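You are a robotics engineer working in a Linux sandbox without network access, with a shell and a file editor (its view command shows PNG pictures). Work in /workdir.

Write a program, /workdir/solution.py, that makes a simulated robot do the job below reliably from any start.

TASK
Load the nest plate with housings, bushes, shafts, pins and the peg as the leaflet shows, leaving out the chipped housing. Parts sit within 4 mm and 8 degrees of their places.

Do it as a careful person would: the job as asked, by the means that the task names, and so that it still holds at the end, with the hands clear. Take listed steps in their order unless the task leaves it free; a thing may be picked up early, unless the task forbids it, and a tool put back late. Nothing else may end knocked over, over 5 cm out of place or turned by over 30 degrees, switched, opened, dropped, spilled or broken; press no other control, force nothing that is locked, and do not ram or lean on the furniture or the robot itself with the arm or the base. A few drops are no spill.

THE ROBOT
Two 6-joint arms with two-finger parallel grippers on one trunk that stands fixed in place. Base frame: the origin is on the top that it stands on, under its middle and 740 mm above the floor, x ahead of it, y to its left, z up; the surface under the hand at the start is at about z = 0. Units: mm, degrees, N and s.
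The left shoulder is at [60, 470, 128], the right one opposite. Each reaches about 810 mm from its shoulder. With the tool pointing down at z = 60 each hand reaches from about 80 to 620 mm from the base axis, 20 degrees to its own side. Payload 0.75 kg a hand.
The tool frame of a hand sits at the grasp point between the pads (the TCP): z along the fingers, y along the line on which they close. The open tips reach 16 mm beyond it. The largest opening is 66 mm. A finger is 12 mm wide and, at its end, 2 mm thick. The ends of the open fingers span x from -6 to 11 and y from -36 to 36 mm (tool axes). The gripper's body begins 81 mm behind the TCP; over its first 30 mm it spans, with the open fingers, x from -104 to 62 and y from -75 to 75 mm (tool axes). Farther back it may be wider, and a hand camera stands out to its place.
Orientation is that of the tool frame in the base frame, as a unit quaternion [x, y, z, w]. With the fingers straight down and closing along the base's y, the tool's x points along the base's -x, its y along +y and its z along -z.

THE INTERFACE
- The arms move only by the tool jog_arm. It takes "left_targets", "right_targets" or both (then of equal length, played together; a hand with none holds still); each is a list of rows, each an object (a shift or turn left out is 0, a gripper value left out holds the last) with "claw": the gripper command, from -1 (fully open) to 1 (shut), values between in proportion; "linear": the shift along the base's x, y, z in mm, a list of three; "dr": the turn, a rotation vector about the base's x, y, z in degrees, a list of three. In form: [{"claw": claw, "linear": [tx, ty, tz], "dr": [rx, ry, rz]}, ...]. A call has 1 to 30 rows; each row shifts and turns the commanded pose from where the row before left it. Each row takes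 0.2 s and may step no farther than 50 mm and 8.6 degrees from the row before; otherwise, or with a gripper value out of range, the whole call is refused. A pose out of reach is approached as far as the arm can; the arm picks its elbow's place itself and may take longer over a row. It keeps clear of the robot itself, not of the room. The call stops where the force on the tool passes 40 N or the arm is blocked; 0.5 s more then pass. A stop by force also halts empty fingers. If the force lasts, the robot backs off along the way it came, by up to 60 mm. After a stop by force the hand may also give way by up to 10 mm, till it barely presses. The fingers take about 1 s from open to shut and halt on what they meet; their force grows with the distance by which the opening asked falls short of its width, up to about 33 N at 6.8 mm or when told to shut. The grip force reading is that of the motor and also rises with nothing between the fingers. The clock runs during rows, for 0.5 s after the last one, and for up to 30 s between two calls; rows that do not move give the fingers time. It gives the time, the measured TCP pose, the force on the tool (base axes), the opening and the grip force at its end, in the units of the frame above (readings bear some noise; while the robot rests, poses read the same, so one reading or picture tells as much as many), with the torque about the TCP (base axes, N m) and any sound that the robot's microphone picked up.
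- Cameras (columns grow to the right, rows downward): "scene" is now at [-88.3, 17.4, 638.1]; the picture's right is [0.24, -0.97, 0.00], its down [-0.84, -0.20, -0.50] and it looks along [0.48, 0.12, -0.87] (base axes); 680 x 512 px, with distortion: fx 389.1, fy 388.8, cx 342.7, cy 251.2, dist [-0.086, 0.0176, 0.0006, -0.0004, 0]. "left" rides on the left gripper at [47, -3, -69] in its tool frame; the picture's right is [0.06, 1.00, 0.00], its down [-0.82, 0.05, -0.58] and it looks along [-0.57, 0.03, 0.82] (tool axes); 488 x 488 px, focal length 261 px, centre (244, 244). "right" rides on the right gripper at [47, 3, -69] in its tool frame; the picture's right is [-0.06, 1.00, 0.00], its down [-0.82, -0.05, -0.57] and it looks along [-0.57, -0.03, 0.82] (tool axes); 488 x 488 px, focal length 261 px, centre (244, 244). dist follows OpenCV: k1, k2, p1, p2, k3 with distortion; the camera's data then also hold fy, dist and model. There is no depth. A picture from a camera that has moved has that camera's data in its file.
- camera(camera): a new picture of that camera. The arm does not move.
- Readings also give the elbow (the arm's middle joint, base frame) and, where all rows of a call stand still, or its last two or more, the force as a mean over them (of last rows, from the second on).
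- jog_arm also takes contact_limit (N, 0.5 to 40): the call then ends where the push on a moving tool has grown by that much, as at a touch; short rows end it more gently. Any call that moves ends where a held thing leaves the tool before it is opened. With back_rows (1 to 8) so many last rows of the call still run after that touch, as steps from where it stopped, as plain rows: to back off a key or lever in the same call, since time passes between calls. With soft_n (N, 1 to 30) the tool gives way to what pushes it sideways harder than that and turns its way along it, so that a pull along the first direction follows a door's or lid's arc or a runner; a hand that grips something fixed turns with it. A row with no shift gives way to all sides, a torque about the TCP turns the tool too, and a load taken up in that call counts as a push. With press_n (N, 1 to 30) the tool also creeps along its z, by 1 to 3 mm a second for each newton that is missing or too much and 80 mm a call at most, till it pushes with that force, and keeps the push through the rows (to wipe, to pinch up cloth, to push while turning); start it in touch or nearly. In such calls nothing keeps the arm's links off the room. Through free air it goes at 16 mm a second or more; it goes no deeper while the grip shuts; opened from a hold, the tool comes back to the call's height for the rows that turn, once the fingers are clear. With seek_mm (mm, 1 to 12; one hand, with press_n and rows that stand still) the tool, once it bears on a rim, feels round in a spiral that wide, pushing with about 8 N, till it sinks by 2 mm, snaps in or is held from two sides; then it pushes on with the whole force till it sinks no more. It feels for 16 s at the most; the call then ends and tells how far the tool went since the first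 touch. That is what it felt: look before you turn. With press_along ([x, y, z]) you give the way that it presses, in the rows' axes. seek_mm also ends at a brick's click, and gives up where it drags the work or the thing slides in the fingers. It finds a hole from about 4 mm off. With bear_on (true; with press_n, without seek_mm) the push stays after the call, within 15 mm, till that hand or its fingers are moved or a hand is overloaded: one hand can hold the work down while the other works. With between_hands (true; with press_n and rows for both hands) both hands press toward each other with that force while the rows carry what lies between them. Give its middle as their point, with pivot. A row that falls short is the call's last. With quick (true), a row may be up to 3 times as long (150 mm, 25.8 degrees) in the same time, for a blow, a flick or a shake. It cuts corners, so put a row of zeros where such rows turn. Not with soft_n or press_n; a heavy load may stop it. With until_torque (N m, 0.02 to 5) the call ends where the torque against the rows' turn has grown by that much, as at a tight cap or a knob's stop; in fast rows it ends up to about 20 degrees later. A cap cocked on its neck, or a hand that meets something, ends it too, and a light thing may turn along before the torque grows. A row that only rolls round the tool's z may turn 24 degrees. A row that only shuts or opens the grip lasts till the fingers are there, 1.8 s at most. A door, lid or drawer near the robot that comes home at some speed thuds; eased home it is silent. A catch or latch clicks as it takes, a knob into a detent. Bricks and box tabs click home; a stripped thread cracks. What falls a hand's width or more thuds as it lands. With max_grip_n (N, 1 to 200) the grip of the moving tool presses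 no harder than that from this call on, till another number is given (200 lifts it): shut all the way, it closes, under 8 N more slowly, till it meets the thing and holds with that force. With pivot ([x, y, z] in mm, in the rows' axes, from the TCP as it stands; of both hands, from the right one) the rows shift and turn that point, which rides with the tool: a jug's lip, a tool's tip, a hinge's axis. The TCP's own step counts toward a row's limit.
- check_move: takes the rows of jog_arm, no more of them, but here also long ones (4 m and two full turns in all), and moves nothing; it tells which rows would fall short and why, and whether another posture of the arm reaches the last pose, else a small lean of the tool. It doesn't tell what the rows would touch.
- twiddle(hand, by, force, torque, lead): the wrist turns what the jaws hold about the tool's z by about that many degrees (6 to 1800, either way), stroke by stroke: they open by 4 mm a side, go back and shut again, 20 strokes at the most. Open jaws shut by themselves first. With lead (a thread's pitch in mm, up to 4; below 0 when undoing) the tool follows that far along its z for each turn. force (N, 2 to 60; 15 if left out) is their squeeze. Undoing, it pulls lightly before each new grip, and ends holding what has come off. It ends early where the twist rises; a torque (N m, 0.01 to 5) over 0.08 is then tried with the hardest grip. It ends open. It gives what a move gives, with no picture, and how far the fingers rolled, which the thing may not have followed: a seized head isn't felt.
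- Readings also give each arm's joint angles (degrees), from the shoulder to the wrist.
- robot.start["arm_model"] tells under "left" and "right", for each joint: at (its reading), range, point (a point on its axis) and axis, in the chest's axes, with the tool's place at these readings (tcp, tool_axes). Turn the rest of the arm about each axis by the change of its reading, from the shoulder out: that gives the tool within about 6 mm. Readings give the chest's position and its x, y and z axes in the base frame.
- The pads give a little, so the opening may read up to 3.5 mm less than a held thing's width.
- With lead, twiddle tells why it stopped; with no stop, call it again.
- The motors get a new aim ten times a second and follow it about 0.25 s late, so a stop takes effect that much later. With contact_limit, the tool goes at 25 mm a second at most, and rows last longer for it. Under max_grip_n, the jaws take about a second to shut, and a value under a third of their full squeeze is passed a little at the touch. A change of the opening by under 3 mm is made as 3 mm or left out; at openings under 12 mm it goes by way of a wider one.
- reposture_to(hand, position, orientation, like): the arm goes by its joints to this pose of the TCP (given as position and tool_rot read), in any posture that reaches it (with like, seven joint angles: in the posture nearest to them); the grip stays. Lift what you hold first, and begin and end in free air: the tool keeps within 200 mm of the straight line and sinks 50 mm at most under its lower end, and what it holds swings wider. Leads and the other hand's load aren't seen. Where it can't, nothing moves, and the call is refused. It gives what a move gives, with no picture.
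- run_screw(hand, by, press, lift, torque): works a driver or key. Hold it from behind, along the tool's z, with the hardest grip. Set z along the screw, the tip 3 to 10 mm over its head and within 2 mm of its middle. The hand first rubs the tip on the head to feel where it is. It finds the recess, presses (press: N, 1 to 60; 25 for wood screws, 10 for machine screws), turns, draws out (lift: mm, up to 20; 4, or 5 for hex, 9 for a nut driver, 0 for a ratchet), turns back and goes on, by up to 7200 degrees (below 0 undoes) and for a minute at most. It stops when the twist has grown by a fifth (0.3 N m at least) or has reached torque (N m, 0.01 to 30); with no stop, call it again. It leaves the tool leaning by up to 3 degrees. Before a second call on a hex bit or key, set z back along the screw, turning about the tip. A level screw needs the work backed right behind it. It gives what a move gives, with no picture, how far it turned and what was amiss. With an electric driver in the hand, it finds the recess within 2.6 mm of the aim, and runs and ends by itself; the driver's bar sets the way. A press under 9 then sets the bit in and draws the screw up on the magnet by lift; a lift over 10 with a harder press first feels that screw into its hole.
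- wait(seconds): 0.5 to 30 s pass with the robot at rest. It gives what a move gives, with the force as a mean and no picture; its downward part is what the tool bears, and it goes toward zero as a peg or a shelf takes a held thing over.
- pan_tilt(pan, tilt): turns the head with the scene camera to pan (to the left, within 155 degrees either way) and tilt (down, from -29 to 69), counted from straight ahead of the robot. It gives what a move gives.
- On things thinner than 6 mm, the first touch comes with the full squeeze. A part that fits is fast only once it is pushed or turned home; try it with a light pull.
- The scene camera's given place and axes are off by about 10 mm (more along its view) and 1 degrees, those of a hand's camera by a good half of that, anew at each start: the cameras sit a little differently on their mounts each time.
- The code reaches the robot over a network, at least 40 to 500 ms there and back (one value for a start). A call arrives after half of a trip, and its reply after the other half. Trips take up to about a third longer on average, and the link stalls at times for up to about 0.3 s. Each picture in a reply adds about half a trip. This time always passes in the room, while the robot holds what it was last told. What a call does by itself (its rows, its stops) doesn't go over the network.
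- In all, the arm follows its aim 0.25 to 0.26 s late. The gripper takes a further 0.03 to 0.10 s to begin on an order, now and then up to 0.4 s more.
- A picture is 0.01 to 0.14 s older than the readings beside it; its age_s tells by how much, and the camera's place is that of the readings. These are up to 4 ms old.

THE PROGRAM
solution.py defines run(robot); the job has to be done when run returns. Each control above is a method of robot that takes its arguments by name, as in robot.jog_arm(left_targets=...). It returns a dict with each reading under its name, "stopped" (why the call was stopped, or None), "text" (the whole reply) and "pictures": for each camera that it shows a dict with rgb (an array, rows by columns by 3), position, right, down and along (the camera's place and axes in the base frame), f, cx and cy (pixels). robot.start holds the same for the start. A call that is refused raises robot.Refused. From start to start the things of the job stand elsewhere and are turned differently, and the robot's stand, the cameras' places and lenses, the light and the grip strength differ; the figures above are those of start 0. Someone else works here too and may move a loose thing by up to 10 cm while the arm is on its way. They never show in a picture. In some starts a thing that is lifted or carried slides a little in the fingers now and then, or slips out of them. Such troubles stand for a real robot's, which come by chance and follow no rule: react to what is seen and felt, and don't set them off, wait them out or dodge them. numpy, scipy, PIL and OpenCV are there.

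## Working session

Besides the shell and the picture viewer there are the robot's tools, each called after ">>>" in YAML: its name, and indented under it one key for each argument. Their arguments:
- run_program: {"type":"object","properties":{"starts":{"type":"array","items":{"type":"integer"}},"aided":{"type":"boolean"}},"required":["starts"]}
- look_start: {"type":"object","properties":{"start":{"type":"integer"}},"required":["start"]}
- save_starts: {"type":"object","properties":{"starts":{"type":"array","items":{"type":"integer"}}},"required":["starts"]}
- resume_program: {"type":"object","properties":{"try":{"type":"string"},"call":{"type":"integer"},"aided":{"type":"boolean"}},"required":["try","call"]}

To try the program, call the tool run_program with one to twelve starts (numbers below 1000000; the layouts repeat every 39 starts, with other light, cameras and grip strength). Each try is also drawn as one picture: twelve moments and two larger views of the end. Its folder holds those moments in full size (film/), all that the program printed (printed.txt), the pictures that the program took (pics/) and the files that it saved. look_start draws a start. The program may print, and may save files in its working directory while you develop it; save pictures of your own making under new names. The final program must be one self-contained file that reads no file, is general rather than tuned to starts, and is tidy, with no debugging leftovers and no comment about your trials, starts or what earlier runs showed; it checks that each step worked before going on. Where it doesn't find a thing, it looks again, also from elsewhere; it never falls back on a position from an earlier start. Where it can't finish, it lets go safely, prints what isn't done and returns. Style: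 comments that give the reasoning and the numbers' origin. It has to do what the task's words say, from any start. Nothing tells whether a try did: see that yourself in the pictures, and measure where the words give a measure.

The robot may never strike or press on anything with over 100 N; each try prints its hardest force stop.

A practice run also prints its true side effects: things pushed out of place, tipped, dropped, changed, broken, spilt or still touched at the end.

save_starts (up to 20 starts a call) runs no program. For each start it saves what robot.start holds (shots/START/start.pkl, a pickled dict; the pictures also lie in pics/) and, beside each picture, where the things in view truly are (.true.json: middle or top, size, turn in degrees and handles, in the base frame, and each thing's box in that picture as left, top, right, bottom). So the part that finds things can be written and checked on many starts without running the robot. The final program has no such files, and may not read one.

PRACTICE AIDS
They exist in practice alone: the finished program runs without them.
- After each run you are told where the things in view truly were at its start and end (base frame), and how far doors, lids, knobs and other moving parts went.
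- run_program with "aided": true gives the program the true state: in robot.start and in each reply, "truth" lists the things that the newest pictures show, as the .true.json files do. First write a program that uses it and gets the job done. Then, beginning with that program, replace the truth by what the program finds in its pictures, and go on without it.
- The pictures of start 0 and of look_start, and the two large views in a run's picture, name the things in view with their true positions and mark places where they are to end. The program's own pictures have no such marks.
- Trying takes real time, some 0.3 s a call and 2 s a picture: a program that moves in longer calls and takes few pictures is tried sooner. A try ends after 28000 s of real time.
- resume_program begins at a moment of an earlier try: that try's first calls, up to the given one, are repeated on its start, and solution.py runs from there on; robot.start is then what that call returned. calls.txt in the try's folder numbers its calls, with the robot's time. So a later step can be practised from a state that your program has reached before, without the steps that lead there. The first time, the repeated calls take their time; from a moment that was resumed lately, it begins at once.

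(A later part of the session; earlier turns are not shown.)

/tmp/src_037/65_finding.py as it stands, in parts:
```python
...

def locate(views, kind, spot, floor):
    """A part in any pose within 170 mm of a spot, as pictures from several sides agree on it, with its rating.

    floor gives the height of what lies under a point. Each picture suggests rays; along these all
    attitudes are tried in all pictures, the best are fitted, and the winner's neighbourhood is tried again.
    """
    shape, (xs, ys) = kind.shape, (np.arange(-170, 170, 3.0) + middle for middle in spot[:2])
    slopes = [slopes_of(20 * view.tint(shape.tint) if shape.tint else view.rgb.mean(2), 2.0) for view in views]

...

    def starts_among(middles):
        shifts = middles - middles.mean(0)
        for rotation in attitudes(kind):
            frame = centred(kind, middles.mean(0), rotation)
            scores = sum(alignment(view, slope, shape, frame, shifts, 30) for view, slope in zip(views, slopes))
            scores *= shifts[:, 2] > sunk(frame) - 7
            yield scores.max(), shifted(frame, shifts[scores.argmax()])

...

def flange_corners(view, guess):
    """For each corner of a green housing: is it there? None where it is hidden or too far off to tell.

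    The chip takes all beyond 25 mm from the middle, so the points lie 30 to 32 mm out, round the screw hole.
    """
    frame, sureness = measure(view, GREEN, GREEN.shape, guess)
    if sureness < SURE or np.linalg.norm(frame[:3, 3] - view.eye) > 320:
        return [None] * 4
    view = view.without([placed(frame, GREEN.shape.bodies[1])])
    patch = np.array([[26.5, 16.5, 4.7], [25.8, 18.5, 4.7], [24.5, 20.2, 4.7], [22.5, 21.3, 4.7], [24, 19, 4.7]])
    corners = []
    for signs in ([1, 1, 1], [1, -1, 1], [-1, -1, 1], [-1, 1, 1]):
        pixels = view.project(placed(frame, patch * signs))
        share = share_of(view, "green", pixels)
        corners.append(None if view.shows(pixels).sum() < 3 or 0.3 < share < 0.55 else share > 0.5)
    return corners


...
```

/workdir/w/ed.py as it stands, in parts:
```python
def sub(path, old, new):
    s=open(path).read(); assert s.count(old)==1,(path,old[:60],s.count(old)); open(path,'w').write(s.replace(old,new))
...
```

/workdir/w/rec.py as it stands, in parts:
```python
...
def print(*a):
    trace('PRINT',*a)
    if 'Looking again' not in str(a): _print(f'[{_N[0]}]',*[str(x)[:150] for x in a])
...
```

```bash
cd /workdir; python3 - <<'E'
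exec(open('w/ed.py').read())
s=open(F).read();i=s.index('def locate');j=s.index('def flange_corners')
import re
b=s[i:j]
b=b.replace('starts_among','guesses_among');b=re.sub(r'\bstarts\b','guesses',b);b=re.sub(r'\bstart\b','guess',b)
open(F,'w').write(s[:i]+b+s[j:])
E
diff /tmp/src_037/65_finding.py src/65_finding.py; python3 build.py; awk 'length>120' solution.py; python3 -c "import solution" && cp solution.py /tmp/final_v3.py
```

```text
135c135
<     def starts_among(middles):
---
>     def guesses_among(middles):
143,145c143,145
<     def fitted(starts):
<         for _, start in sorted(starts, key=lambda pair: -pair[0])[:16]:
<             found = fit(views, shape, start, [5, 5, 5, 15, 15, 25 if kind.period else 0.01], (8, 6, 4, 2.5, 2),
---
>     def fitted(guesses):
>         for _, guess in sorted(guesses, key=lambda pair: -pair[0])[:16]:
>             found = fit(views, shape, guess, [5, 5, 5, 15, 15, 25 if kind.period else 0.01], (8, 6, 4, 2.5, 2),
154c154
<     starts, near, wide = [], np.arange(-6, 7, 3), np.arange(-12, 13, 3)
---
>     guesses, near, wide = [], np.arange(-6, 7, 3), np.arange(-12, 13, 3)
160,161c160,161
<             starts += starts_among((ray + grid(near, near, [0])).reshape(-1, 3))
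<     best = max(fitted(starts), key=lambda pair: pair[1], default=(pose(), 0.0))
---
>             guesses += guesses_among((ray + grid(near, near, [0])).reshape(-1, 3))
>     best = max(fitted(guesses), key=lambda pair: pair[1], default=(pose(), 0.0))
163c163
<         again = fitted(starts_among(placed(best[0], kind.height / 2 * UP) + grid(wide, wide, wide)))
---
>         again = fitted(guesses_among(placed(best[0], kind.height / 2 * UP) + grid(wide, wide, wide)))
```

>>> run_program:
  starts: [424,425,426,427,428,429,430,431,432,433,434,435]
  aided: false

```text
start 424: the program ran to its end; ended at 911 s after 508 calls; force stops 0; side effects: none; picture: runs/038_start424/film.png
truly, at the start (base frame, mm): printed housing middle [324.0, 513.0, 10.0], turned 106.0 degrees; printed housing middle [353.0, 172.0, 12.0], turned 84.0 degrees; flanged bush middle [422.0, -277.0, 11.0], turned 177.0 degrees; steel shaft middle [293.0, -281.0, 38.0], turned -91.0 degrees; thick pin middle [180.0, -173.0, 29.0], turned -12.0 degrees; printed housing middle [181.0, 151.0, 10.0], turned -24.0 degrees; printed housing middle [511.0, -90.0, 12.0], turned 9.0 degrees; flanged bush middle [527.0, -220.0, 11.0], turned 29.0 degrees; steel shaft middle [291.0, -337.0, 38.0], turned -91.0 degrees; thick pin middle [205.0, -433.0, 29.0], turned 118.0 degrees; printed housing middle [591.0, 372.0, 10.0], turned -84.0 degrees; printed housing middle [202.0, 266.0, 12.0], turned -155.0 degrees; flanged bush middle [92.0, -331.0, 11.0], turned 93.0 degrees; steel shaft middle [290.0, -393.0, 38.0], turned -91.0 degrees; thick pin middle [205.0, -325.0, 29.0], turned 151.0 degrees; ready peg middle [423.0, -461.0, 17.0], turned 133.0 degrees
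truly, at the end (base frame, mm): printed housing middle [369.0, 63.0, 24.0], turned 90.0 degrees; printed housing middle [369.0, -24.0, 26.0], turned 90.0 degrees; flanged bush middle [283.0, -24.0, 31.0], turned -154.0 degrees; steel shaft middle [370.0, -108.0, 47.0], turned -91.0 degrees; thick pin middle [369.0, -23.0, 43.0], turned -26.0 degrees; printed housing middle [369.0, -108.0, 24.0], turned -90.0 degrees; printed housing middle [283.0, -107.0, 26.0], turned 90.0 degrees; flanged bush middle [370.0, -108.0, 31.0], turned 0.0 degrees; steel shaft middle [283.0, -24.0, 47.0], turned -76.0 degrees; thick pin middle [283.0, -107.0, 43.0], turned 162.0 degrees; printed housing middle [282.0, -24.0, 24.0], turned -90.0 degrees; printed housing middle [283.0, 61.0, 26.0], turned -90.0 degrees; flanged bush middle [369.0, 63.0, 31.0], turned 107.0 degrees; steel shaft middle [368.0, 64.0, 47.0], turned -46.0 degrees; thick pin middle [283.0, 60.0, 43.0], turned 179.0 degrees; ready peg middle [368.0, -182.0, 35.0], turned 148.0 degrees
Looking again: a chipped housing stays where it is.
Looking again: a blue housing does not seem to sit in B3.
Looking again: a peg may be standing on its head.
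The plate is loaded.

start 425: the program ran to its end; ended at 1078 s after 576 calls; force stops 0; side effects: none; picture: runs/038_start425/film.png
truly, at the start (base frame, mm): printed housing middle [517.0, 503.0, 10.0], turned -62.0 degrees; printed housing middle [117.0, 146.0, 12.0], turned 7.0 degrees; flanged bush middle [381.0, -251.0, 11.0], turned 49.0 degrees; steel shaft middle [218.0, -259.0, 38.0], turned -88.0 degrees; thick pin middle [447.0, 64.0, 29.0], turned 142.0 degrees; printed housing middle [543.0, 221.0, 10.0], turned -7.0 degrees; printed housing middle [292.0, 255.0, 12.0], turned -54.0 degrees; flanged bush middle [555.0, -369.0, 11.0], turned -29.0 degrees; steel shaft middle [220.0, -315.0, 38.0], turned -88.0 degrees; thick pin middle [442.0, -241.0, 29.0], turned 55.0 degrees; printed housing middle [589.0, 342.0, 10.0], turned -25.0 degrees; printed housing middle [107.0, 299.0, 12.0], turned 169.0 degrees; flanged bush middle [415.0, -90.0, 11.0], turned 171.0 degrees; steel shaft middle [223.0, -371.0, 38.0], turned -88.0 degrees; thick pin middle [90.0, -140.0, 29.0], turned -91.0 degrees; ready peg middle [36.0, -243.0, 17.0], turned -93.0 degrees
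truly, at the end (base frame, mm): printed housing middle [318.0, 111.0, 24.0], turned -90.0 degrees; printed housing middle [319.0, 26.0, 26.0], turned 90.0 degrees; flanged bush middle [317.0, -60.0, 31.0], turned 106.0 degrees; steel shaft middle [318.0, 111.0, 47.0], turned -63.0 degrees; thick pin middle [233.0, 111.0, 43.0], turned 126.0 degrees; printed housing middle [231.0, 28.0, 24.0], turned -90.0 degrees; printed housing middle [233.0, -58.0, 26.0], turned -90.0 degrees; flanged bush middle [319.0, 110.0, 31.0], turned -1.0 degrees; steel shaft middle [231.0, 27.0, 47.0], turned -89.0 degrees; thick pin middle [319.0, 26.0, 43.0], turned 84.0 degrees; printed housing middle [317.0, -59.0, 24.0], turned -90.0 degrees; printed housing middle [233.0, 111.0, 26.0], turned -90.0 degrees; flanged bush middle [231.0, 27.0, 31.0], turned 174.0 degrees; steel shaft middle [317.0, -59.0, 47.0], turned -75.0 degrees; thick pin middle [234.0, -58.0, 43.0], turned -106.0 degrees; ready peg middle [318.0, -132.0, 35.0], turned -110.0 degrees
Looking again: a chipped housing stays where it is.
Looking again: a green housing has gone from under the hand.
Looking again: a green housing has gone from under the hand.
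Looking again: a bush may be standing on its head.
Looking again: a bush may be standing on its head.
Looking again: a bush does not seem to sit in B2.
Looking again: a shaft is not where it was.
Looking again: a peg may be standing on its head.
The plate is loaded.

start 426: the program ran to its end; ended at 817 s after 504 calls; force stops 0; side effects: none; picture: runs/038_start426/film.png
truly, at the start (base frame, mm): printed housing middle [366.0, 357.0, 10.0], turned 61.0 degrees; printed housing middle [262.0, 495.0, 12.0], turned -33.0 degrees; flanged bush middle [411.0, -190.0, 11.0], turned 149.0 degrees; steel shaft middle [237.0, -203.0, 38.0], turned -88.0 degrees; thick pin middle [353.0, -330.0, 29.0], turned 162.0 degrees; printed housing middle [575.0, 483.0, 10.0], turned -21.0 degrees; printed housing middle [349.0, 534.0, 12.0], turned 109.0 degrees; flanged bush middle [456.0, -38.0, 11.0], turned -170.0 degrees; steel shaft middle [239.0, -259.0, 38.0], turned -88.0 degrees; thick pin middle [413.0, -272.0, 29.0], turned 145.0 degrees; printed housing middle [598.0, 396.0, 10.0], turned 169.0 degrees; printed housing middle [481.0, 508.0, 12.0], turned 132.0 degrees; flanged bush middle [492.0, 118.0, 11.0], turned -40.0 degrees; steel shaft middle [240.0, -315.0, 38.0], turned -88.0 degrees; thick pin middle [109.0, -58.0, 29.0], turned -163.0 degrees; ready peg middle [475.0, -110.0, 17.0], turned 47.0 degrees
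truly, at the end (base frame, mm): printed housing middle [368.0, 211.0, 24.0], turned 90.0 degrees; printed housing middle [282.0, 42.0, 26.0], turned -90.0 degrees; flanged bush middle [369.0, 42.0, 31.0], turned 149.0 degrees; steel shaft middle [369.0, 42.0, 47.0], turned -89.0 degrees; thick pin middle [283.0, 212.0, 43.0], turned -124.0 degrees; printed housing middle [281.0, 128.0, 24.0], turned -90.0 degrees; printed housing middle [368.0, 127.0, 26.0], turned 89.0 degrees; flanged bush middle [281.0, 128.0, 31.0], turned -110.0 degrees; steel shaft middle [369.0, 211.0, 47.0], turned -28.0 degrees; thick pin middle [282.0, 42.0, 43.0], turned -170.0 degrees; printed housing middle [369.0, 42.0, 24.0], turned 89.0 degrees; printed housing middle [283.0, 212.0, 26.0], turned 90.0 degrees; flanged bush middle [368.0, 211.0, 31.0], turned -39.0 degrees; steel shaft middle [281.0, 129.0, 47.0], turned -60.0 degrees; thick pin middle [368.0, 127.0, 43.0], turned -133.0 degrees; ready peg middle [368.0, -32.0, 35.0], turned 63.0 degrees
Looking again: a chipped housing stays where it is.
Looking again: a shaft is not where it was.
The plate is loaded.

start 427: the program ran to its end; ended at 936 s after 480 calls; force stops 0; side effects: none; picture: runs/038_start427/film.png
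truly, at the start (base frame, mm): printed housing middle [303.0, 302.0, 10.0], turned 162.0 degrees; printed housing middle [213.0, 371.0, 12.0], turned 0.0 degrees; flanged bush middle [480.0, -59.0, 11.0], turned -108.0 degrees; steel shaft middle [320.0, -166.0, 38.0], turned -103.0 degrees; thick pin middle [444.0, -153.0, 29.0], turned 87.0 degrees; printed housing middle [253.0, 593.0, 10.0], turned 137.0 degrees; printed housing middle [335.0, 419.0, 12.0], turned -52.0 degrees; flanged bush middle [98.0, 64.0, 11.0], turned -40.0 degrees; steel shaft middle [307.0, -221.0, 38.0], turned -103.0 degrees; thick pin middle [549.0, -261.0, 29.0], turned -34.0 degrees; printed housing middle [493.0, 490.0, 10.0], turned -126.0 degrees; printed housing middle [458.0, 194.0, 12.0], turned 177.0 degrees; flanged bush middle [109.0, -16.0, 11.0], turned -157.0 degrees; steel shaft middle [295.0, -275.0, 38.0], turned -103.0 degrees; thick pin middle [354.0, -98.0, 29.0], turned 110.0 degrees; ready peg middle [491.0, -281.0, 17.0], turned 117.0 degrees
truly, at the end (base frame, mm): printed housing middle [367.0, 211.0, 24.0], turned -90.0 degrees; printed housing middle [281.0, 213.0, 26.0], turned -90.0 degrees; flanged bush middle [370.0, 42.0, 31.0], turned -102.0 degrees; steel shaft middle [369.0, 43.0, 47.0], turned -102.0 degrees; thick pin middle [367.0, 129.0, 43.0], turned 147.0 degrees; printed housing middle [283.0, 127.0, 24.0], turned 90.0 degrees; printed housing middle [367.0, 128.0, 26.0], turned -90.0 degrees; flanged bush middle [367.0, 212.0, 31.0], turned -86.0 degrees; steel shaft middle [367.0, 211.0, 47.0], turned -41.0 degrees; thick pin middle [284.0, 41.0, 43.0], turned 14.0 degrees; printed housing middle [369.0, 42.0, 24.0], turned 90.0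 degrees; printed housing middle [283.0, 41.0, 26.0], turned 90.0 degrees; flanged bush middle [283.0, 128.0, 31.0], turned -169.0 degrees; steel shaft middle [283.0, 128.0, 47.0], turned -70.0 degrees; thick pin middle [282.0, 213.0, 43.0], turned 125.0 degrees; ready peg middle [368.0, -32.0, 35.0], turned 148.0 degrees
Looking again: a chipped housing stays where it is.
Looking again: a bush may be standing on its head.
The plate is loaded.

start 428: the program ran to its end; ended at 792 s after 476 calls; force stops 0; side effects: none; picture: runs/038_start428/film.png
truly, at the start (base frame, mm): printed housing middle [35.0, 292.0, 10.0], turned 71.0 degrees; printed housing middle [345.0, 371.0, 12.0], turned -42.0 degrees; flanged bush middle [450.0, -137.0, 11.0], turned 53.0 degrees; steel shaft middle [243.0, -250.0, 38.0], turned -89.0 degrees; thick pin middle [27.0, -296.0, 29.0], turned 87.0 degrees; printed housing middle [463.0, 133.0, 10.0], turned 112.0 degrees; printed housing middle [419.0, 464.0, 12.0], turned -170.0 degrees; flanged bush middle [254.0, -448.0, 11.0], turned 109.0 degrees; steel shaft middle [244.0, -306.0, 38.0], turned -89.0 degrees; thick pin middle [143.0, 12.0, 29.0], turned 54.0 degrees; printed housing middle [452.0, 372.0, 10.0], turned -126.0 degrees; printed housing middle [203.0, 445.0, 12.0], turned -114.0 degrees; flanged bush middle [130.0, -122.0, 11.0], turned -106.0 degrees; steel shaft middle [244.0, -362.0, 38.0], turned -89.0 degrees; thick pin middle [148.0, -212.0, 29.0], turned 12.0 degrees; ready peg middle [547.0, -331.0, 17.0], turned -32.0 degrees
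truly, at the end (base frame, mm): printed housing middle [233.0, 28.0, 24.0], turned 90.0 degrees; printed housing middle [318.0, 27.0, 26.0], turned -90.0 degrees; flanged bush middle [319.0, -56.0, 31.0], turned 40.0 degrees; steel shaft middle [319.0, -56.0, 47.0], turned -73.0 degrees; thick pin middle [233.0, -56.0, 43.0], turned 58.0 degrees; printed housing middle [318.0, -57.0, 24.0], turned 90.0 degrees; printed housing middle [233.0, 111.0, 26.0], turned 90.0 degrees; flanged bush middle [233.0, 28.0, 31.0], turned 168.0 degrees; steel shaft middle [318.0, 114.0, 47.0], turned -75.0 degrees; thick pin middle [233.0, 111.0, 43.0], turned 69.0 degrees; printed housing middle [318.0, 113.0, 24.0], turned -90.0 degrees; printed housing middle [233.0, -57.0, 26.0], turned 90.0 degrees; flanged bush middle [318.0, 113.0, 31.0], turned -81.0 degrees; steel shaft middle [233.0, 28.0, 47.0], turned -59.0 degrees; thick pin middle [319.0, 27.0, 43.0], turned -2.0 degrees; ready peg middle [318.0, -132.0, 35.0], turned 13.0 degrees
Looking again: a chipped housing stays where it is.
Looking again: a green housing does not seem to sit in A3.
Looking again: a bush may be standing on its head.
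The plate is loaded.

start 429: the program ran to its end; ended at 880 s after 547 calls; force stops 0; side effects: none; picture: runs/038_start429/film.png
truly, at the start (base frame, mm): printed housing middle [150.0, 164.0, 10.0], turned -85.0 degrees; printed housing middle [142.0, 308.0, 12.0], turned -177.0 degrees; flanged bush middle [398.0, -336.0, 11.0], turned -54.0 degrees; steel shaft middle [280.0, -134.0, 38.0], turned -88.0 degrees; thick pin middle [143.0, -186.0, 29.0], turned 103.0 degrees; printed housing middle [217.0, 497.0, 10.0], turned -12.0 degrees; printed housing middle [297.0, 577.0, 12.0], turned -9.0 degrees; flanged bush middle [515.0, 100.0, 11.0], turned 11.0 degrees; steel shaft middle [282.0, -190.0, 38.0], turned -88.0 degrees; thick pin middle [468.0, -8.0, 29.0], turned -134.0 degrees; printed housing middle [422.0, 501.0, 10.0], turned 55.0 degrees; printed housing middle [484.0, 201.0, 12.0], turned -175.0 degrees; flanged bush middle [373.0, -58.0, 11.0], turned 105.0 degrees; steel shaft middle [284.0, -246.0, 38.0], turned -88.0 degrees; thick pin middle [431.0, 45.0, 29.0], turned -13.0 degrees; ready peg middle [192.0, -57.0, 17.0], turned 63.0 degrees
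truly, at the end (base frame, mm): printed housing middle [281.0, 177.0, 24.0], turned -91.0 degrees; printed housing middle [281.0, 93.0, 26.0], turned 90.0 degrees; flanged bush middle [369.0, 94.0, 31.0], turned 10.0 degrees; steel shaft middle [369.0, 262.0, 47.0], turned -42.0 degrees; thick pin middle [281.0, 94.0, 43.0], turned 105.0 degrees; printed housing middle [368.0, 93.0, 24.0], turned 90.0 degrees; printed housing middle [283.0, 261.0, 26.0], turned -90.0 degrees; flanged bush middle [281.0, 177.0, 31.0], turned 45.0 degrees; steel shaft middle [281.0, 176.0, 47.0], turned -27.0 degrees; thick pin middle [284.0, 260.0, 43.0], turned -133.0 degrees; printed housing middle [369.0, 262.0, 24.0], turned 90.0 degrees; printed housing middle [367.0, 176.0, 26.0], turned 90.0 degrees; flanged bush middle [369.0, 262.0, 31.0], turned 135.0 degrees; steel shaft middle [369.0, 94.0, 47.0], turned -73.0 degrees; thick pin middle [367.0, 176.0, 43.0], turned -58.0 degrees; ready peg middle [368.0, 17.0, 35.0], turned 77.0 degrees
Looking again: a chipped housing stays where it is.
Looking again: a bush does not seem to sit in B2.
The plate is loaded.

start 430: the program ran to its end; ended at 1197 s after 628 calls; force stops 0; side effects: none; picture: runs/038_start430/film.png
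truly, at the start (base frame, mm): printed housing middle [215.0, 155.0, 10.0], turned 143.0 degrees; printed housing middle [115.0, 281.0, 12.0], turned 36.0 degrees; flanged bush middle [639.0, -284.0, 11.0], turned -65.0 degrees; steel shaft middle [259.0, -273.0, 38.0], turned -97.0 degrees; thick pin middle [608.0, -424.0, 29.0], turned -120.0 degrees; printed housing middle [235.0, 465.0, 10.0], turned 11.0 degrees; printed housing middle [326.0, 334.0, 12.0], turned -112.0 degrees; flanged bush middle [514.0, -98.0, 11.0], turned -152.0 degrees; steel shaft middle [252.0, -328.0, 38.0], turned -97.0 degrees; thick pin middle [660.0, -196.0, 29.0], turned 168.0 degrees; printed housing middle [296.0, 204.0, 10.0], turned -97.0 degrees; printed housing middle [427.0, 444.0, 12.0], turned 129.0 degrees; flanged bush middle [366.0, -502.0, 11.0], turned 9.0 degrees; steel shaft middle [245.0, -384.0, 38.0], turned -97.0 degrees; thick pin middle [531.0, -291.0, 29.0], turned -113.0 degrees; ready peg middle [452.0, -272.0, 17.0], turned 162.0 degrees
truly, at the end (base frame, mm): printed housing middle [283.0, -23.0, 24.0], turned 90.0 degrees; printed housing middle [283.0, 63.0, 26.0], turned 90.0 degrees; flanged bush middle [367.0, 64.0, 31.0], turned -34.0 degrees; steel shaft middle [369.0, -109.0, 47.0], turned -97.0 degrees; thick pin middle [369.0, -21.0, 43.0], turned -77.0 degrees; printed housing middle [368.0, -109.0, 24.0], turned 90.0 degrees; printed housing middle [369.0, -22.0, 26.0], turned -90.0 degrees; flanged bush middle [283.0, -22.0, 31.0], turned -136.0 degrees; steel shaft middle [368.0, 64.0, 47.0], turned -50.0 degrees; thick pin middle [284.0, 63.0, 43.0], turned -60.0 degrees; printed housing middle [367.0, 63.0, 24.0], turned -90.0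 degrees; printed housing middle [283.0, -107.0, 26.0], turned 90.0 degrees; flanged bush middle [369.0, -109.0, 31.0], turned 59.0 degrees; steel shaft middle [283.0, -22.0, 47.0], turned -66.0 degrees; thick pin middle [283.0, -106.0, 43.0], turned -82.0 degrees; ready peg middle [368.0, -181.0, 35.0], turned -61.0 degrees
Looking again: a chipped housing stays where it is.
Looking again: a shaft is not where it was.
Looking again: a shaft has gone from under the hand.
Looking again: stopped in row 7 (right hand): the held thing left the tool.
Looking again: a peg may be standing on its head.
The plate is loaded.

start 431: the program ran to its end; ended at 1118 s after 542 calls; force stops 0; side effects: none; picture: runs/038_start431/film.png
truly, at the start (base frame, mm): printed housing middle [381.0, 569.0, 10.0], turned 87.0 degrees; printed housing middle [208.0, 476.0, 12.0], turned -28.0 degrees; flanged bush middle [390.0, 183.0, 11.0], turned 82.0 degrees; steel shaft middle [268.0, -84.0, 38.0], turned -99.0 degrees; thick pin middle [319.0, 0.0, 29.0], turned -10.0 degrees; printed housing middle [297.0, 447.0, 12.0], turned 86.0 degrees; flanged bush middle [516.0, -69.0, 11.0], turned 110.0 degrees; steel shaft middle [259.0, -140.0, 38.0], turned -99.0 degrees; thick pin middle [107.0, -163.0, 29.0], turned 25.0 degrees; printed housing middle [491.0, 502.0, 10.0], turned 166.0 degrees; printed housing middle [450.0, 699.0, 12.0], turned 20.0 degrees; flanged bush middle [445.0, -17.0, 11.0], turned 109.0 degrees; steel shaft middle [250.0, -195.0, 38.0], turned -99.0 degrees; thick pin middle [379.0, -103.0, 29.0], turned -135.0 degrees; ready peg middle [182.0, -19.0, 17.0], turned -153.0 degrees; pin stand middle [283.0, -144.0, 10.0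], turned -99.0 degrees
truly, at the end (base frame, mm): printed housing middle [318.0, 311.0, 24.0], turned 90.0 degrees; printed housing middle [232.0, 313.0, 26.0], turned -90.0 degrees; flanged bush middle [230.0, 227.0, 31.0], turned -159.0 degrees; steel shaft middle [230.0, 226.0, 47.0], turned -85.0 degrees; thick pin middle [319.0, 226.0, 43.0], turned 6.0 degrees; printed housing middle [231.0, 226.0, 24.0], turned 90.0 degrees; printed housing middle [319.0, 227.0, 26.0], turned 90.0 degrees; flanged bush middle [316.0, 140.0, 31.0], turned 124.0 degrees; steel shaft middle [319.0, 310.0, 47.0], turned -55.0 degrees; thick pin middle [232.0, 314.0, 43.0], turned 46.0 degrees; printed housing middle [317.0, 141.0, 24.0], turned -90.0 degrees; printed housing middle [233.0, 142.0, 26.0], turned -90.0 degrees; flanged bush middle [319.0, 310.0, 31.0], turned 138.0 degrees; steel shaft middle [316.0, 140.0, 47.0], turned -106.0 degrees; thick pin middle [234.0, 142.0, 43.0], turned -105.0 degrees; ready peg middle [318.0, 68.0, 35.0], turned -137.0 degrees
Looking again: a green housing has gone from under the hand.
Looking again: a chipped housing stays where it is.
Looking again: stopped in row 6 (left hand): the held thing left the tool.
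Looking again: a bush may be standing on its head.
The plate is loaded.

start 432: the program ran to its end; ended at 844 s after 471 calls; force stops 0; side effects: none; picture: runs/038_start432/film.png
truly, at the start (base frame, mm): printed housing middle [469.0, 387.0, 10.0], turned -98.0 degrees; printed housing middle [231.0, 326.0, 12.0], turned 50.0 degrees; flanged bush middle [465.0, 44.0, 11.0], turned -46.0 degrees; steel shaft middle [294.0, -195.0, 38.0], turned -83.0 degrees; thick pin middle [163.0, 57.0, 29.0], turned -107.0 degrees; printed housing middle [471.0, 179.0, 10.0], turned 173.0 degrees; printed housing middle [124.0, 289.0, 12.0], turned -150.0 degrees; flanged bush middle [162.0, -348.0, 11.0], turned 133.0 degrees; steel shaft middle [301.0, -250.0, 38.0], turned -83.0 degrees; thick pin middle [449.0, -113.0, 29.0], turned -117.0 degrees; printed housing middle [85.0, 157.0, 10.0], turned 84.0 degrees; printed housing middle [351.0, 342.0, 12.0], turned 172.0 degrees; flanged bush middle [551.0, -302.0, 11.0], turned -73.0 degrees; steel shaft middle [308.0, -306.0, 38.0], turned -83.0 degrees; thick pin middle [218.0, -248.0, 29.0], turned 68.0 degrees; ready peg middle [132.0, -186.0, 17.0], turned -5.0 degrees
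truly, at the end (base frame, mm): printed housing middle [369.0, 161.0, 24.0], turned -90.0 degrees; printed housing middle [368.0, 76.0, 26.0], turned 90.0 degrees; flanged bush middle [369.0, 161.0, 31.0], turned -46.0 degrees; steel shaft middle [368.0, -7.0, 47.0], turned -97.0 degrees; thick pin middle [282.0, 161.0, 43.0], turned -78.0 degrees; printed housing middle [283.0, 76.0, 24.0], turned 90.0 degrees; printed housing middle [282.0, 161.0, 26.0], turned -90.0 degrees; flanged bush middle [368.0, -7.0, 31.0], turned -1.0 degrees; steel shaft middle [369.0, 161.0, 47.0], turned -22.0 degrees; thick pin middle [368.0, 76.0, 43.0], turned -87.0 degrees; printed housing middle [368.0, -7.0, 24.0], turned 90.0 degrees; printed housing middle [283.0, -9.0, 26.0], turned 90.0 degrees; flanged bush middle [283.0, 75.0, 31.0], turned -21.0 degrees; steel shaft middle [282.0, 75.0, 47.0], turned -52.0 degrees; thick pin middle [283.0, -9.0, 43.0], turned 84.0 degrees; ready peg middle [368.0, -82.0, 35.0], turned -35.0 degrees
Looking again: a chipped housing stays where it is.
The plate is loaded.

start 433: the program ran to its end; ended at 865 s after 456 calls; force stops 0; side effects: none; picture: runs/038_start433/film.png
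truly, at the start (base frame, mm): printed housing middle [491.0, 321.0, 10.0], turned -47.0 degrees; printed housing middle [238.0, 331.0, 12.0], turned 22.0 degrees; flanged bush middle [61.0, -74.0, 11.0], turned 122.0 degrees; steel shaft middle [256.0, -298.0, 38.0], turned -94.0 degrees; thick pin middle [382.0, -373.0, 29.0], turned -33.0 degrees; printed housing middle [95.0, 51.0, 10.0], turned 114.0 degrees; printed housing middle [1.0, 223.0, 12.0], turned 16.0 degrees; flanged bush middle [158.0, -167.0, 11.0], turned -78.0 degrees; steel shaft middle [252.0, -353.0, 38.0], turned -94.0 degrees; thick pin middle [318.0, -489.0, 29.0], turned 136.0 degrees; printed housing middle [113.0, 195.0, 10.0], turned 11.0 degrees; printed housing middle [396.0, 347.0, 12.0], turned 152.0 degrees; flanged bush middle [349.0, -211.0, 11.0], turned 39.0 degrees; steel shaft middle [247.0, -409.0, 38.0], turned -94.0 degrees; thick pin middle [414.0, -44.0, 29.0], turned 137.0 degrees; ready peg middle [459.0, -236.0, 17.0], turned -102.0 degrees
truly, at the end (base frame, mm): printed housing middle [232.0, 26.0, 24.0], turned -90.0 degrees; printed housing middle [233.0, 112.0, 26.0], turned -90.0 degrees; flanged bush middle [318.0, 113.0, 31.0], turned 107.0 degrees; steel shaft middle [318.0, 113.0, 47.0], turned -79.0 degrees; thick pin middle [233.0, -58.0, 43.0], turned 12.0 degrees; printed housing middle [318.0, -59.0, 24.0], turned 90.0 degrees; printed housing middle [319.0, 26.0, 26.0], turned 90.0 degrees; flanged bush middle [318.0, -58.0, 31.0], turned -67.0 degrees; steel shaft middle [318.0, -58.0, 47.0], turned -79.0 degrees; thick pin middle [319.0, 26.0, 43.0], turned -150.0 degrees; printed housing middle [318.0, 113.0, 24.0], turned 90.0 degrees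; printed housing middle [233.0, -58.0, 26.0], turned 90.0 degrees; flanged bush middle [232.0, 25.0, 31.0], turned 22.0 degrees; steel shaft middle [232.0, 25.0, 47.0], turned -48.0 degrees; thick pin middle [232.0, 112.0, 43.0], turned 168.0 degrees; ready peg middle [318.0, -132.0, 35.0], turned -57.0 degrees
Looking again: a chipped housing stays where it is.
Looking again: a bush may be standing on its head.
The plate is loaded.

start 434: the program ran to its end; ended at 1258 s after 662 calls; force stops 0; side effects: none; picture: runs/038_start434/film.png
truly, at the start (base frame, mm): printed housing middle [323.0, 174.0, 10.0], turned 76.0 degrees; printed housing middle [555.0, 332.0, 12.0], turned -47.0 degrees; flanged bush middle [283.0, -259.0, 11.0], turned -12.0 degrees; steel shaft middle [295.0, -361.0, 38.0], turned -94.0 degrees; thick pin middle [377.0, -279.0, 29.0], turned -155.0 degrees; printed housing middle [415.0, 346.0, 10.0], turned -165.0 degrees; printed housing middle [327.0, 445.0, 12.0], turned 62.0 degrees; flanged bush middle [524.0, -502.0, 11.0], turned 10.0 degrees; steel shaft middle [291.0, -417.0, 38.0], turned -94.0 degrees; thick pin middle [98.0, -291.0, 29.0], turned -80.0 degrees; printed housing middle [208.0, 431.0, 10.0], turned -83.0 degrees; printed housing middle [137.0, 269.0, 12.0], turned -112.0 degrees; flanged bush middle [494.0, -240.0, 11.0], turned -17.0 degrees; steel shaft middle [287.0, -472.0, 38.0], turned -94.0 degrees; thick pin middle [657.0, -393.0, 29.0], turned -150.0 degrees; ready peg middle [453.0, 19.0, 17.0], turned 43.0 degrees
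truly, at the end (base frame, mm): printed housing middle [367.0, 62.0, 24.0], turned 90.0 degrees; printed housing middle [281.0, -109.0, 26.0], turned -90.0 degrees; flanged bush middle [368.0, -109.0, 31.0], turned -89.0 degrees; steel shaft middle [368.0, 62.0, 47.0], turned -66.0 degrees; thick pin middle [281.0, -108.0, 43.0], turned -126.0 degrees; printed housing middle [283.0, -22.0, 24.0], turned 90.0 degrees; printed housing middle [283.0, 61.0, 26.0], turned 90.0 degrees; flanged bush middle [283.0, -22.0, 31.0], turned 72.0 degrees; steel shaft middle [368.0, -109.0, 47.0], turned -80.0 degrees; thick pin middle [284.0, 61.0, 43.0], turned -26.0 degrees; printed housing middle [368.0, -109.0, 24.0], turned 90.0 degrees; printed housing middle [369.0, -24.0, 26.0], turned -90.0 degrees; flanged bush middle [368.0, 62.0, 31.0], turned 11.0 degrees; steel shaft middle [283.0, -22.0, 47.0], turned -38.0 degrees; thick pin middle [370.0, -24.0, 43.0], turned -109.0 degrees; ready peg middle [368.0, -182.0, 35.0], turned 27.0 degrees
Looking again: a chipped housing stays where it is.
Looking again: stopped in row 6 (left hand): the held thing left the tool.
Looking again: a green housing has gone from under the hand.
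Looking again: stopped in row 7 (right hand): the held thing left the tool.
Looking again: stopped in row 6 (right hand): the held thing left the tool.
The plate is loaded.

start 435: the program ran to its end; ended at 899 s after 507 calls; force stops 0; side effects: none; picture: runs/038_start435/film.png
truly, at the start (base frame, mm): printed housing middle [355.0, 381.0, 10.0], turned -165.0 degrees; printed housing middle [250.0, 553.0, 12.0], turned 88.0 degrees; flanged bush middle [474.0, -38.0, 11.0], turned 139.0 degrees; steel shaft middle [290.0, -212.0, 38.0], turned -95.0 degrees; thick pin middle [401.0, -192.0, 29.0], turned 8.0 degrees; printed housing middle [376.0, 529.0, 10.0], turned 63.0 degrees; printed housing middle [464.0, 106.0, 12.0], turned 176.0 degrees; flanged bush middle [63.0, -121.0, 11.0], turned -121.0 degrees; steel shaft middle [285.0, -268.0, 38.0], turned -95.0 degrees; thick pin middle [116.0, -65.0, 29.0], turned 118.0 degrees; printed housing middle [532.0, 423.0, 10.0], turned 157.0 degrees; printed housing middle [178.0, 233.0, 12.0], turned 124.0 degrees; flanged bush middle [526.0, -144.0, 11.0], turned -98.0 degrees; steel shaft middle [280.0, -324.0, 38.0], turned -95.0 degrees; thick pin middle [194.0, -73.0, 29.0], turned 163.0 degrees; ready peg middle [315.0, -435.0, 17.0], turned -43.0 degrees
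truly, at the end (base frame, mm): printed housing middle [283.0, 78.0, 24.0], turned 90.0 degrees; printed housing middle [369.0, 76.0, 26.0], turned 90.0 degrees; flanged bush middle [368.0, 163.0, 31.0], turned 140.0 degrees; steel shaft middle [366.0, -9.0, 47.0], turned -110.0 degrees; thick pin middle [282.0, -9.0, 43.0], turned 23.0 degrees; printed housing middle [368.0, 162.0, 24.0], turned 90.0 degrees; printed housing middle [282.0, -9.0, 26.0], turned 90.0 degrees; flanged bush middle [366.0, -8.0, 31.0], turned -150.0 degrees; steel shaft middle [368.0, 163.0, 47.0], turned -36.0 degrees; thick pin middle [284.0, 162.0, 43.0], turned 148.0 degrees; printed housing middle [367.0, -8.0, 24.0], turned 90.0 degrees; printed housing middle [283.0, 162.0, 26.0], turned 90.0 degrees; flanged bush middle [283.0, 78.0, 31.0], turned -96.0 degrees; steel shaft middle [284.0, 78.0, 47.0], turned -50.0 degrees; thick pin middle [369.0, 76.0, 43.0], turned -168.0 degrees; ready peg middle [368.0, -82.0, 35.0], turned 1.0 degrees
Looking again: a blue housing has gone from under the hand.
The plate is loaded.
```

```bash
cd /workdir; cat > w/t44.py <<'E'
import numpy as np
ends={
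424:"369 63 24 90;369 -24 26 90;283 -24 31;370 -108 47;369 -23 43;369 -108 24 -90;283 -107 26 90;370 -108 31;283 -24 47;283 -107 43;282 -24 24 -90;283 61 26 -90;369 63 31;368 64 47;283 60 43;368 -182 35",
425:"318 111 24 -90;319 26 26 90;317 -60 31;318 111 47;233 111 43;231 28 24 -90;233 -58 26 -90;319 110 31;231 27 47;319 26 43;317 -59 24 -90;233 111 26 -90;231 27 31;317 -59 47;234 -58 43;318 -132 35",
426:"368 211 24 90;282 42 26 -90;369 42 31;369 42 47;283 212 43;281 128 24 -90;368 127 26 89;281 128 31;369 211 47;282 42 43;369 42 24 89;283 212 26 90;368 211 31;281 129 47;368 127 43;368 -32 35",
427:"367 211 24 -90;281 213 26 -90;370 42 31;369 43 47;367 129 43;283 127 24 90;367 128 26 -90;367 212 31;367 211 47;284 41 43;369 42 24 90;283 41 26 90;283 128 31;283 128 47;282 213 43;368 -32 35",
428:"233 28 24 90;318 27 26 -90;319 -56 31;319 -56 47;233 -56 43;318 -57 24 90;233 111 26 90;233 28 31;318 114 47;233 111 43;318 113 24 -90;233 -57 26 90;318 113 31;233 28 47;319 27 43;318 -132 35",
429:"281 177 24 -91;281 93 26 90;369 94 31;369 262 47;281 94 43;368 93 24 90;283 261 26 -90;281 177 31;281 176 47;284 260 43;369 262 24 90;367 176 26 90;369 262 31;369 94 47;367 176 43;368 17 35",
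430:"283 -23 24 90;283 63 26 90;367 64 31;369 -109 47;369 -21 43;368 -109 24 90;369 -22 26 -90;283 -22 31;368 64 47;284 63 43;367 63 24 -90;283 -107 26 90;369 -109 31;283 -22 47;283 -106 43;368 -181 35",
431:"318 311 24 90;232 313 26 -90;230 227 31;230 226 47;319 226 43;231 226 24 90;319 227 26 90;316 140 31;319 310 47;232 314 43;317 141 24 -90;233 142 26 -90;319 310 31;316 140 47;234 142 43;318 68 35",
432:"369 161 24 -90;368 76 26 90;369 161 31;368 -7 47;282 161 43;283 76 24 90;282 161 26 -90;368 -7 31;369 161 47;368 76 43;368 -7 24 90;283 -9 26 90;283 75 31;282 75 47;283 -9 43;368 -82 35",
433:"232 26 24 -90;233 112 26 -90;318 113 31;318 113 47;233 -58 43;318 -59 24 90;319 26 26 90;318 -58 31;318 -58 47;319 26 43;318 113 24 90;233 -58 26 90;232 25 31;232 25 47;232 112 43;318 -132 35",
434:"367 62 24 90;281 -109 26 -90;368 -109 31;368 62 47;281 -108 43;283 -22 24 90;283 61 26 90;283 -22 31;368 -109 47;284 61 43;368 -109 24 90;369 -24 26 -90;368 62 31;283 -22 47;370 -24 43;368 -182 35",
435:"283 78 24 90;369 76 26 90;368 163 31;366 -9 47;282 -9 43;368 162 24 90;282 -9 26 90;366 -8 31;368 163 47;284 162 43;367 -8 24 90;283 162 26 90;283 78 31;284 78 47;369 76 43;368 -82 35"}
N={r+c:np.array([x,y]) for r,x in (("A",43),("B",-43)) for c,y in (("1",85),("2",0),("3",-85))}
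for s,t in ends.items():
    P=[np.array(p.split(),float) for p in t.split(';')];mid=np.array([round((P[-1][0]-43)/25)*25,round((P[-1][1]+159-27)/50)*50+27])
    out=[];worst=0
    for i,p in enumerate(P[:-1]):
        n=min(N,key=lambda n:np.linalg.norm(p[:2]-mid-N[n]));worst=max(worst,np.linalg.norm(p[:2]-mid-N[n]));out.append((i%5,n,p[2]))
    ok=all(sorted(n for k,n,z in out if k==j)==(["A1","A3","B2"] if j in(0,2,3) else ["A2","B1","B3"]) and all(z==[24,26,31,47,43][j] for k,n,z in out if k==j) for j in range(5))
    print(s,'right nests and heights',ok,'worst offset %.1f'%worst,'peg %.1f'%np.linalg.norm(P[-1][:2]-mid-[43,-159]))
E
python3 w/t44.py; cmp solution.py /tmp/final_v3.py && cmp solution.py runs/038_start424/solution.py && echo same
```

```text
424 right nests and heights True worst offset 2.2 peg 0.0
425 right nests and heights True worst offset 2.2 peg 0.0
426 right nests and heights True worst offset 2.2 peg 0.0
427 right nests and heights True worst offset 2.2 peg 0.0
428 right nests and heights True worst offset 2.2 peg 0.0
429 right nests and heights True worst offset 2.8 peg 1.0
430 right nests and heights True worst offset 2.2 peg 1.0
431 right nests and heights True worst offset 2.8 peg 0.0
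432 right nests and heights True worst offset 2.2 peg 0.0
433 right nests and heights True worst offset 2.0 peg 0.0
434 right nests and heights True worst offset 2.2 peg 0.0
435 right nests and heights True worst offset 2.2 peg 0.0
same
```

View /workdir/runs/038_start434/film.png

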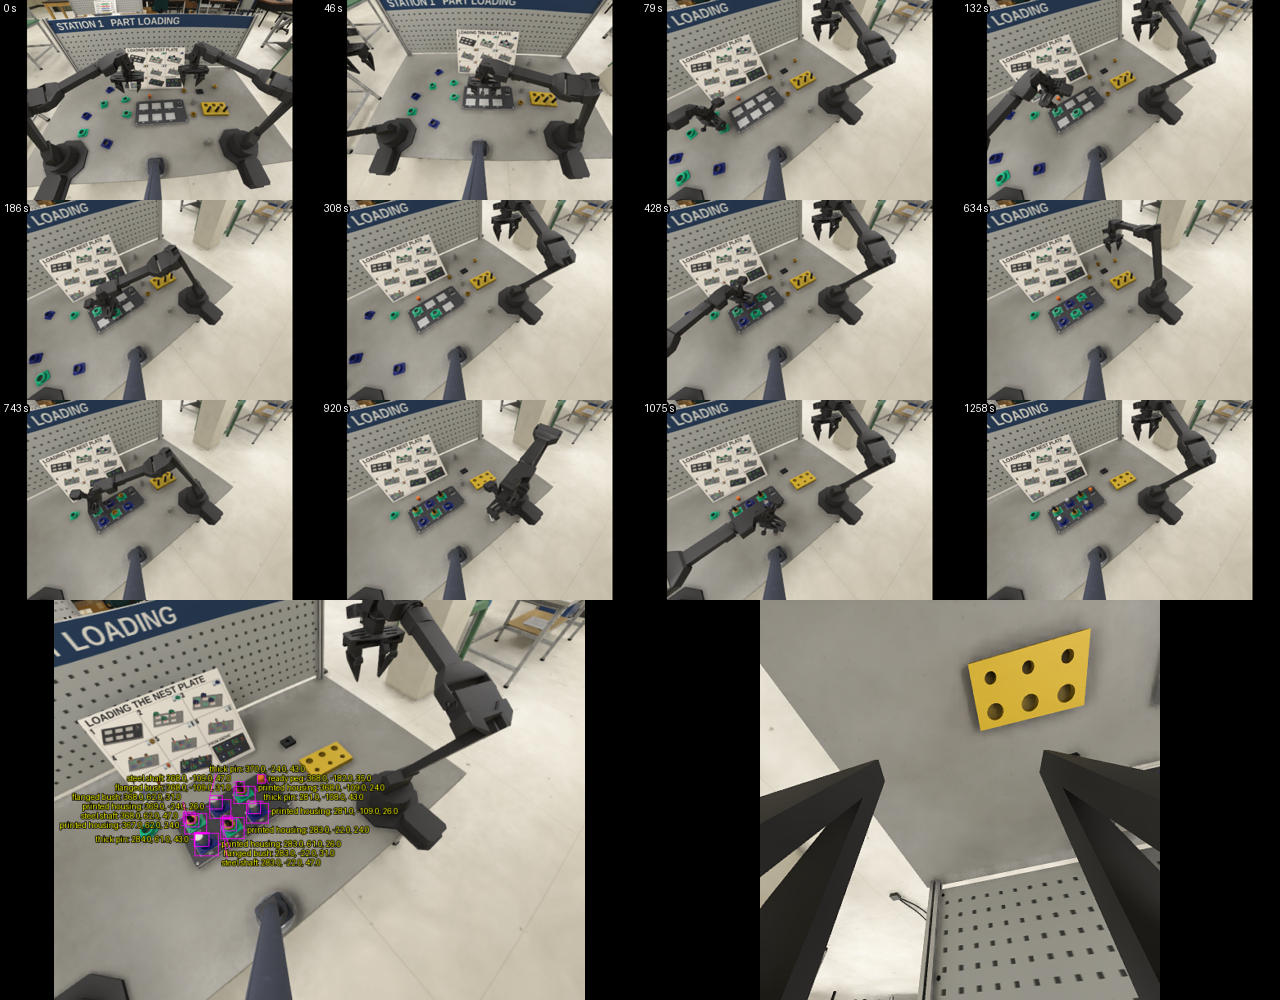

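View /workdir/runs/038_start431/film.png

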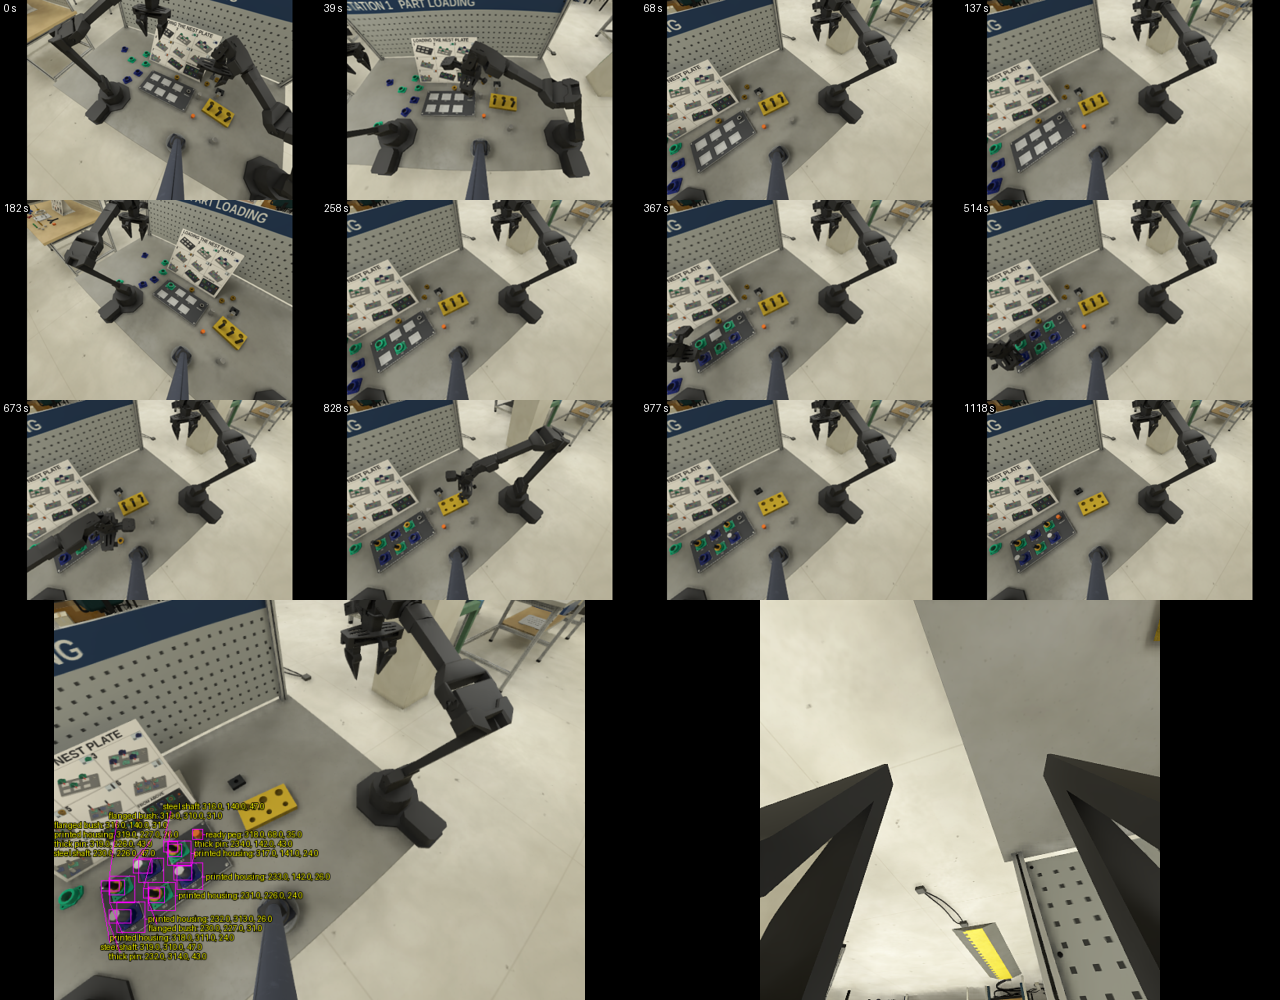

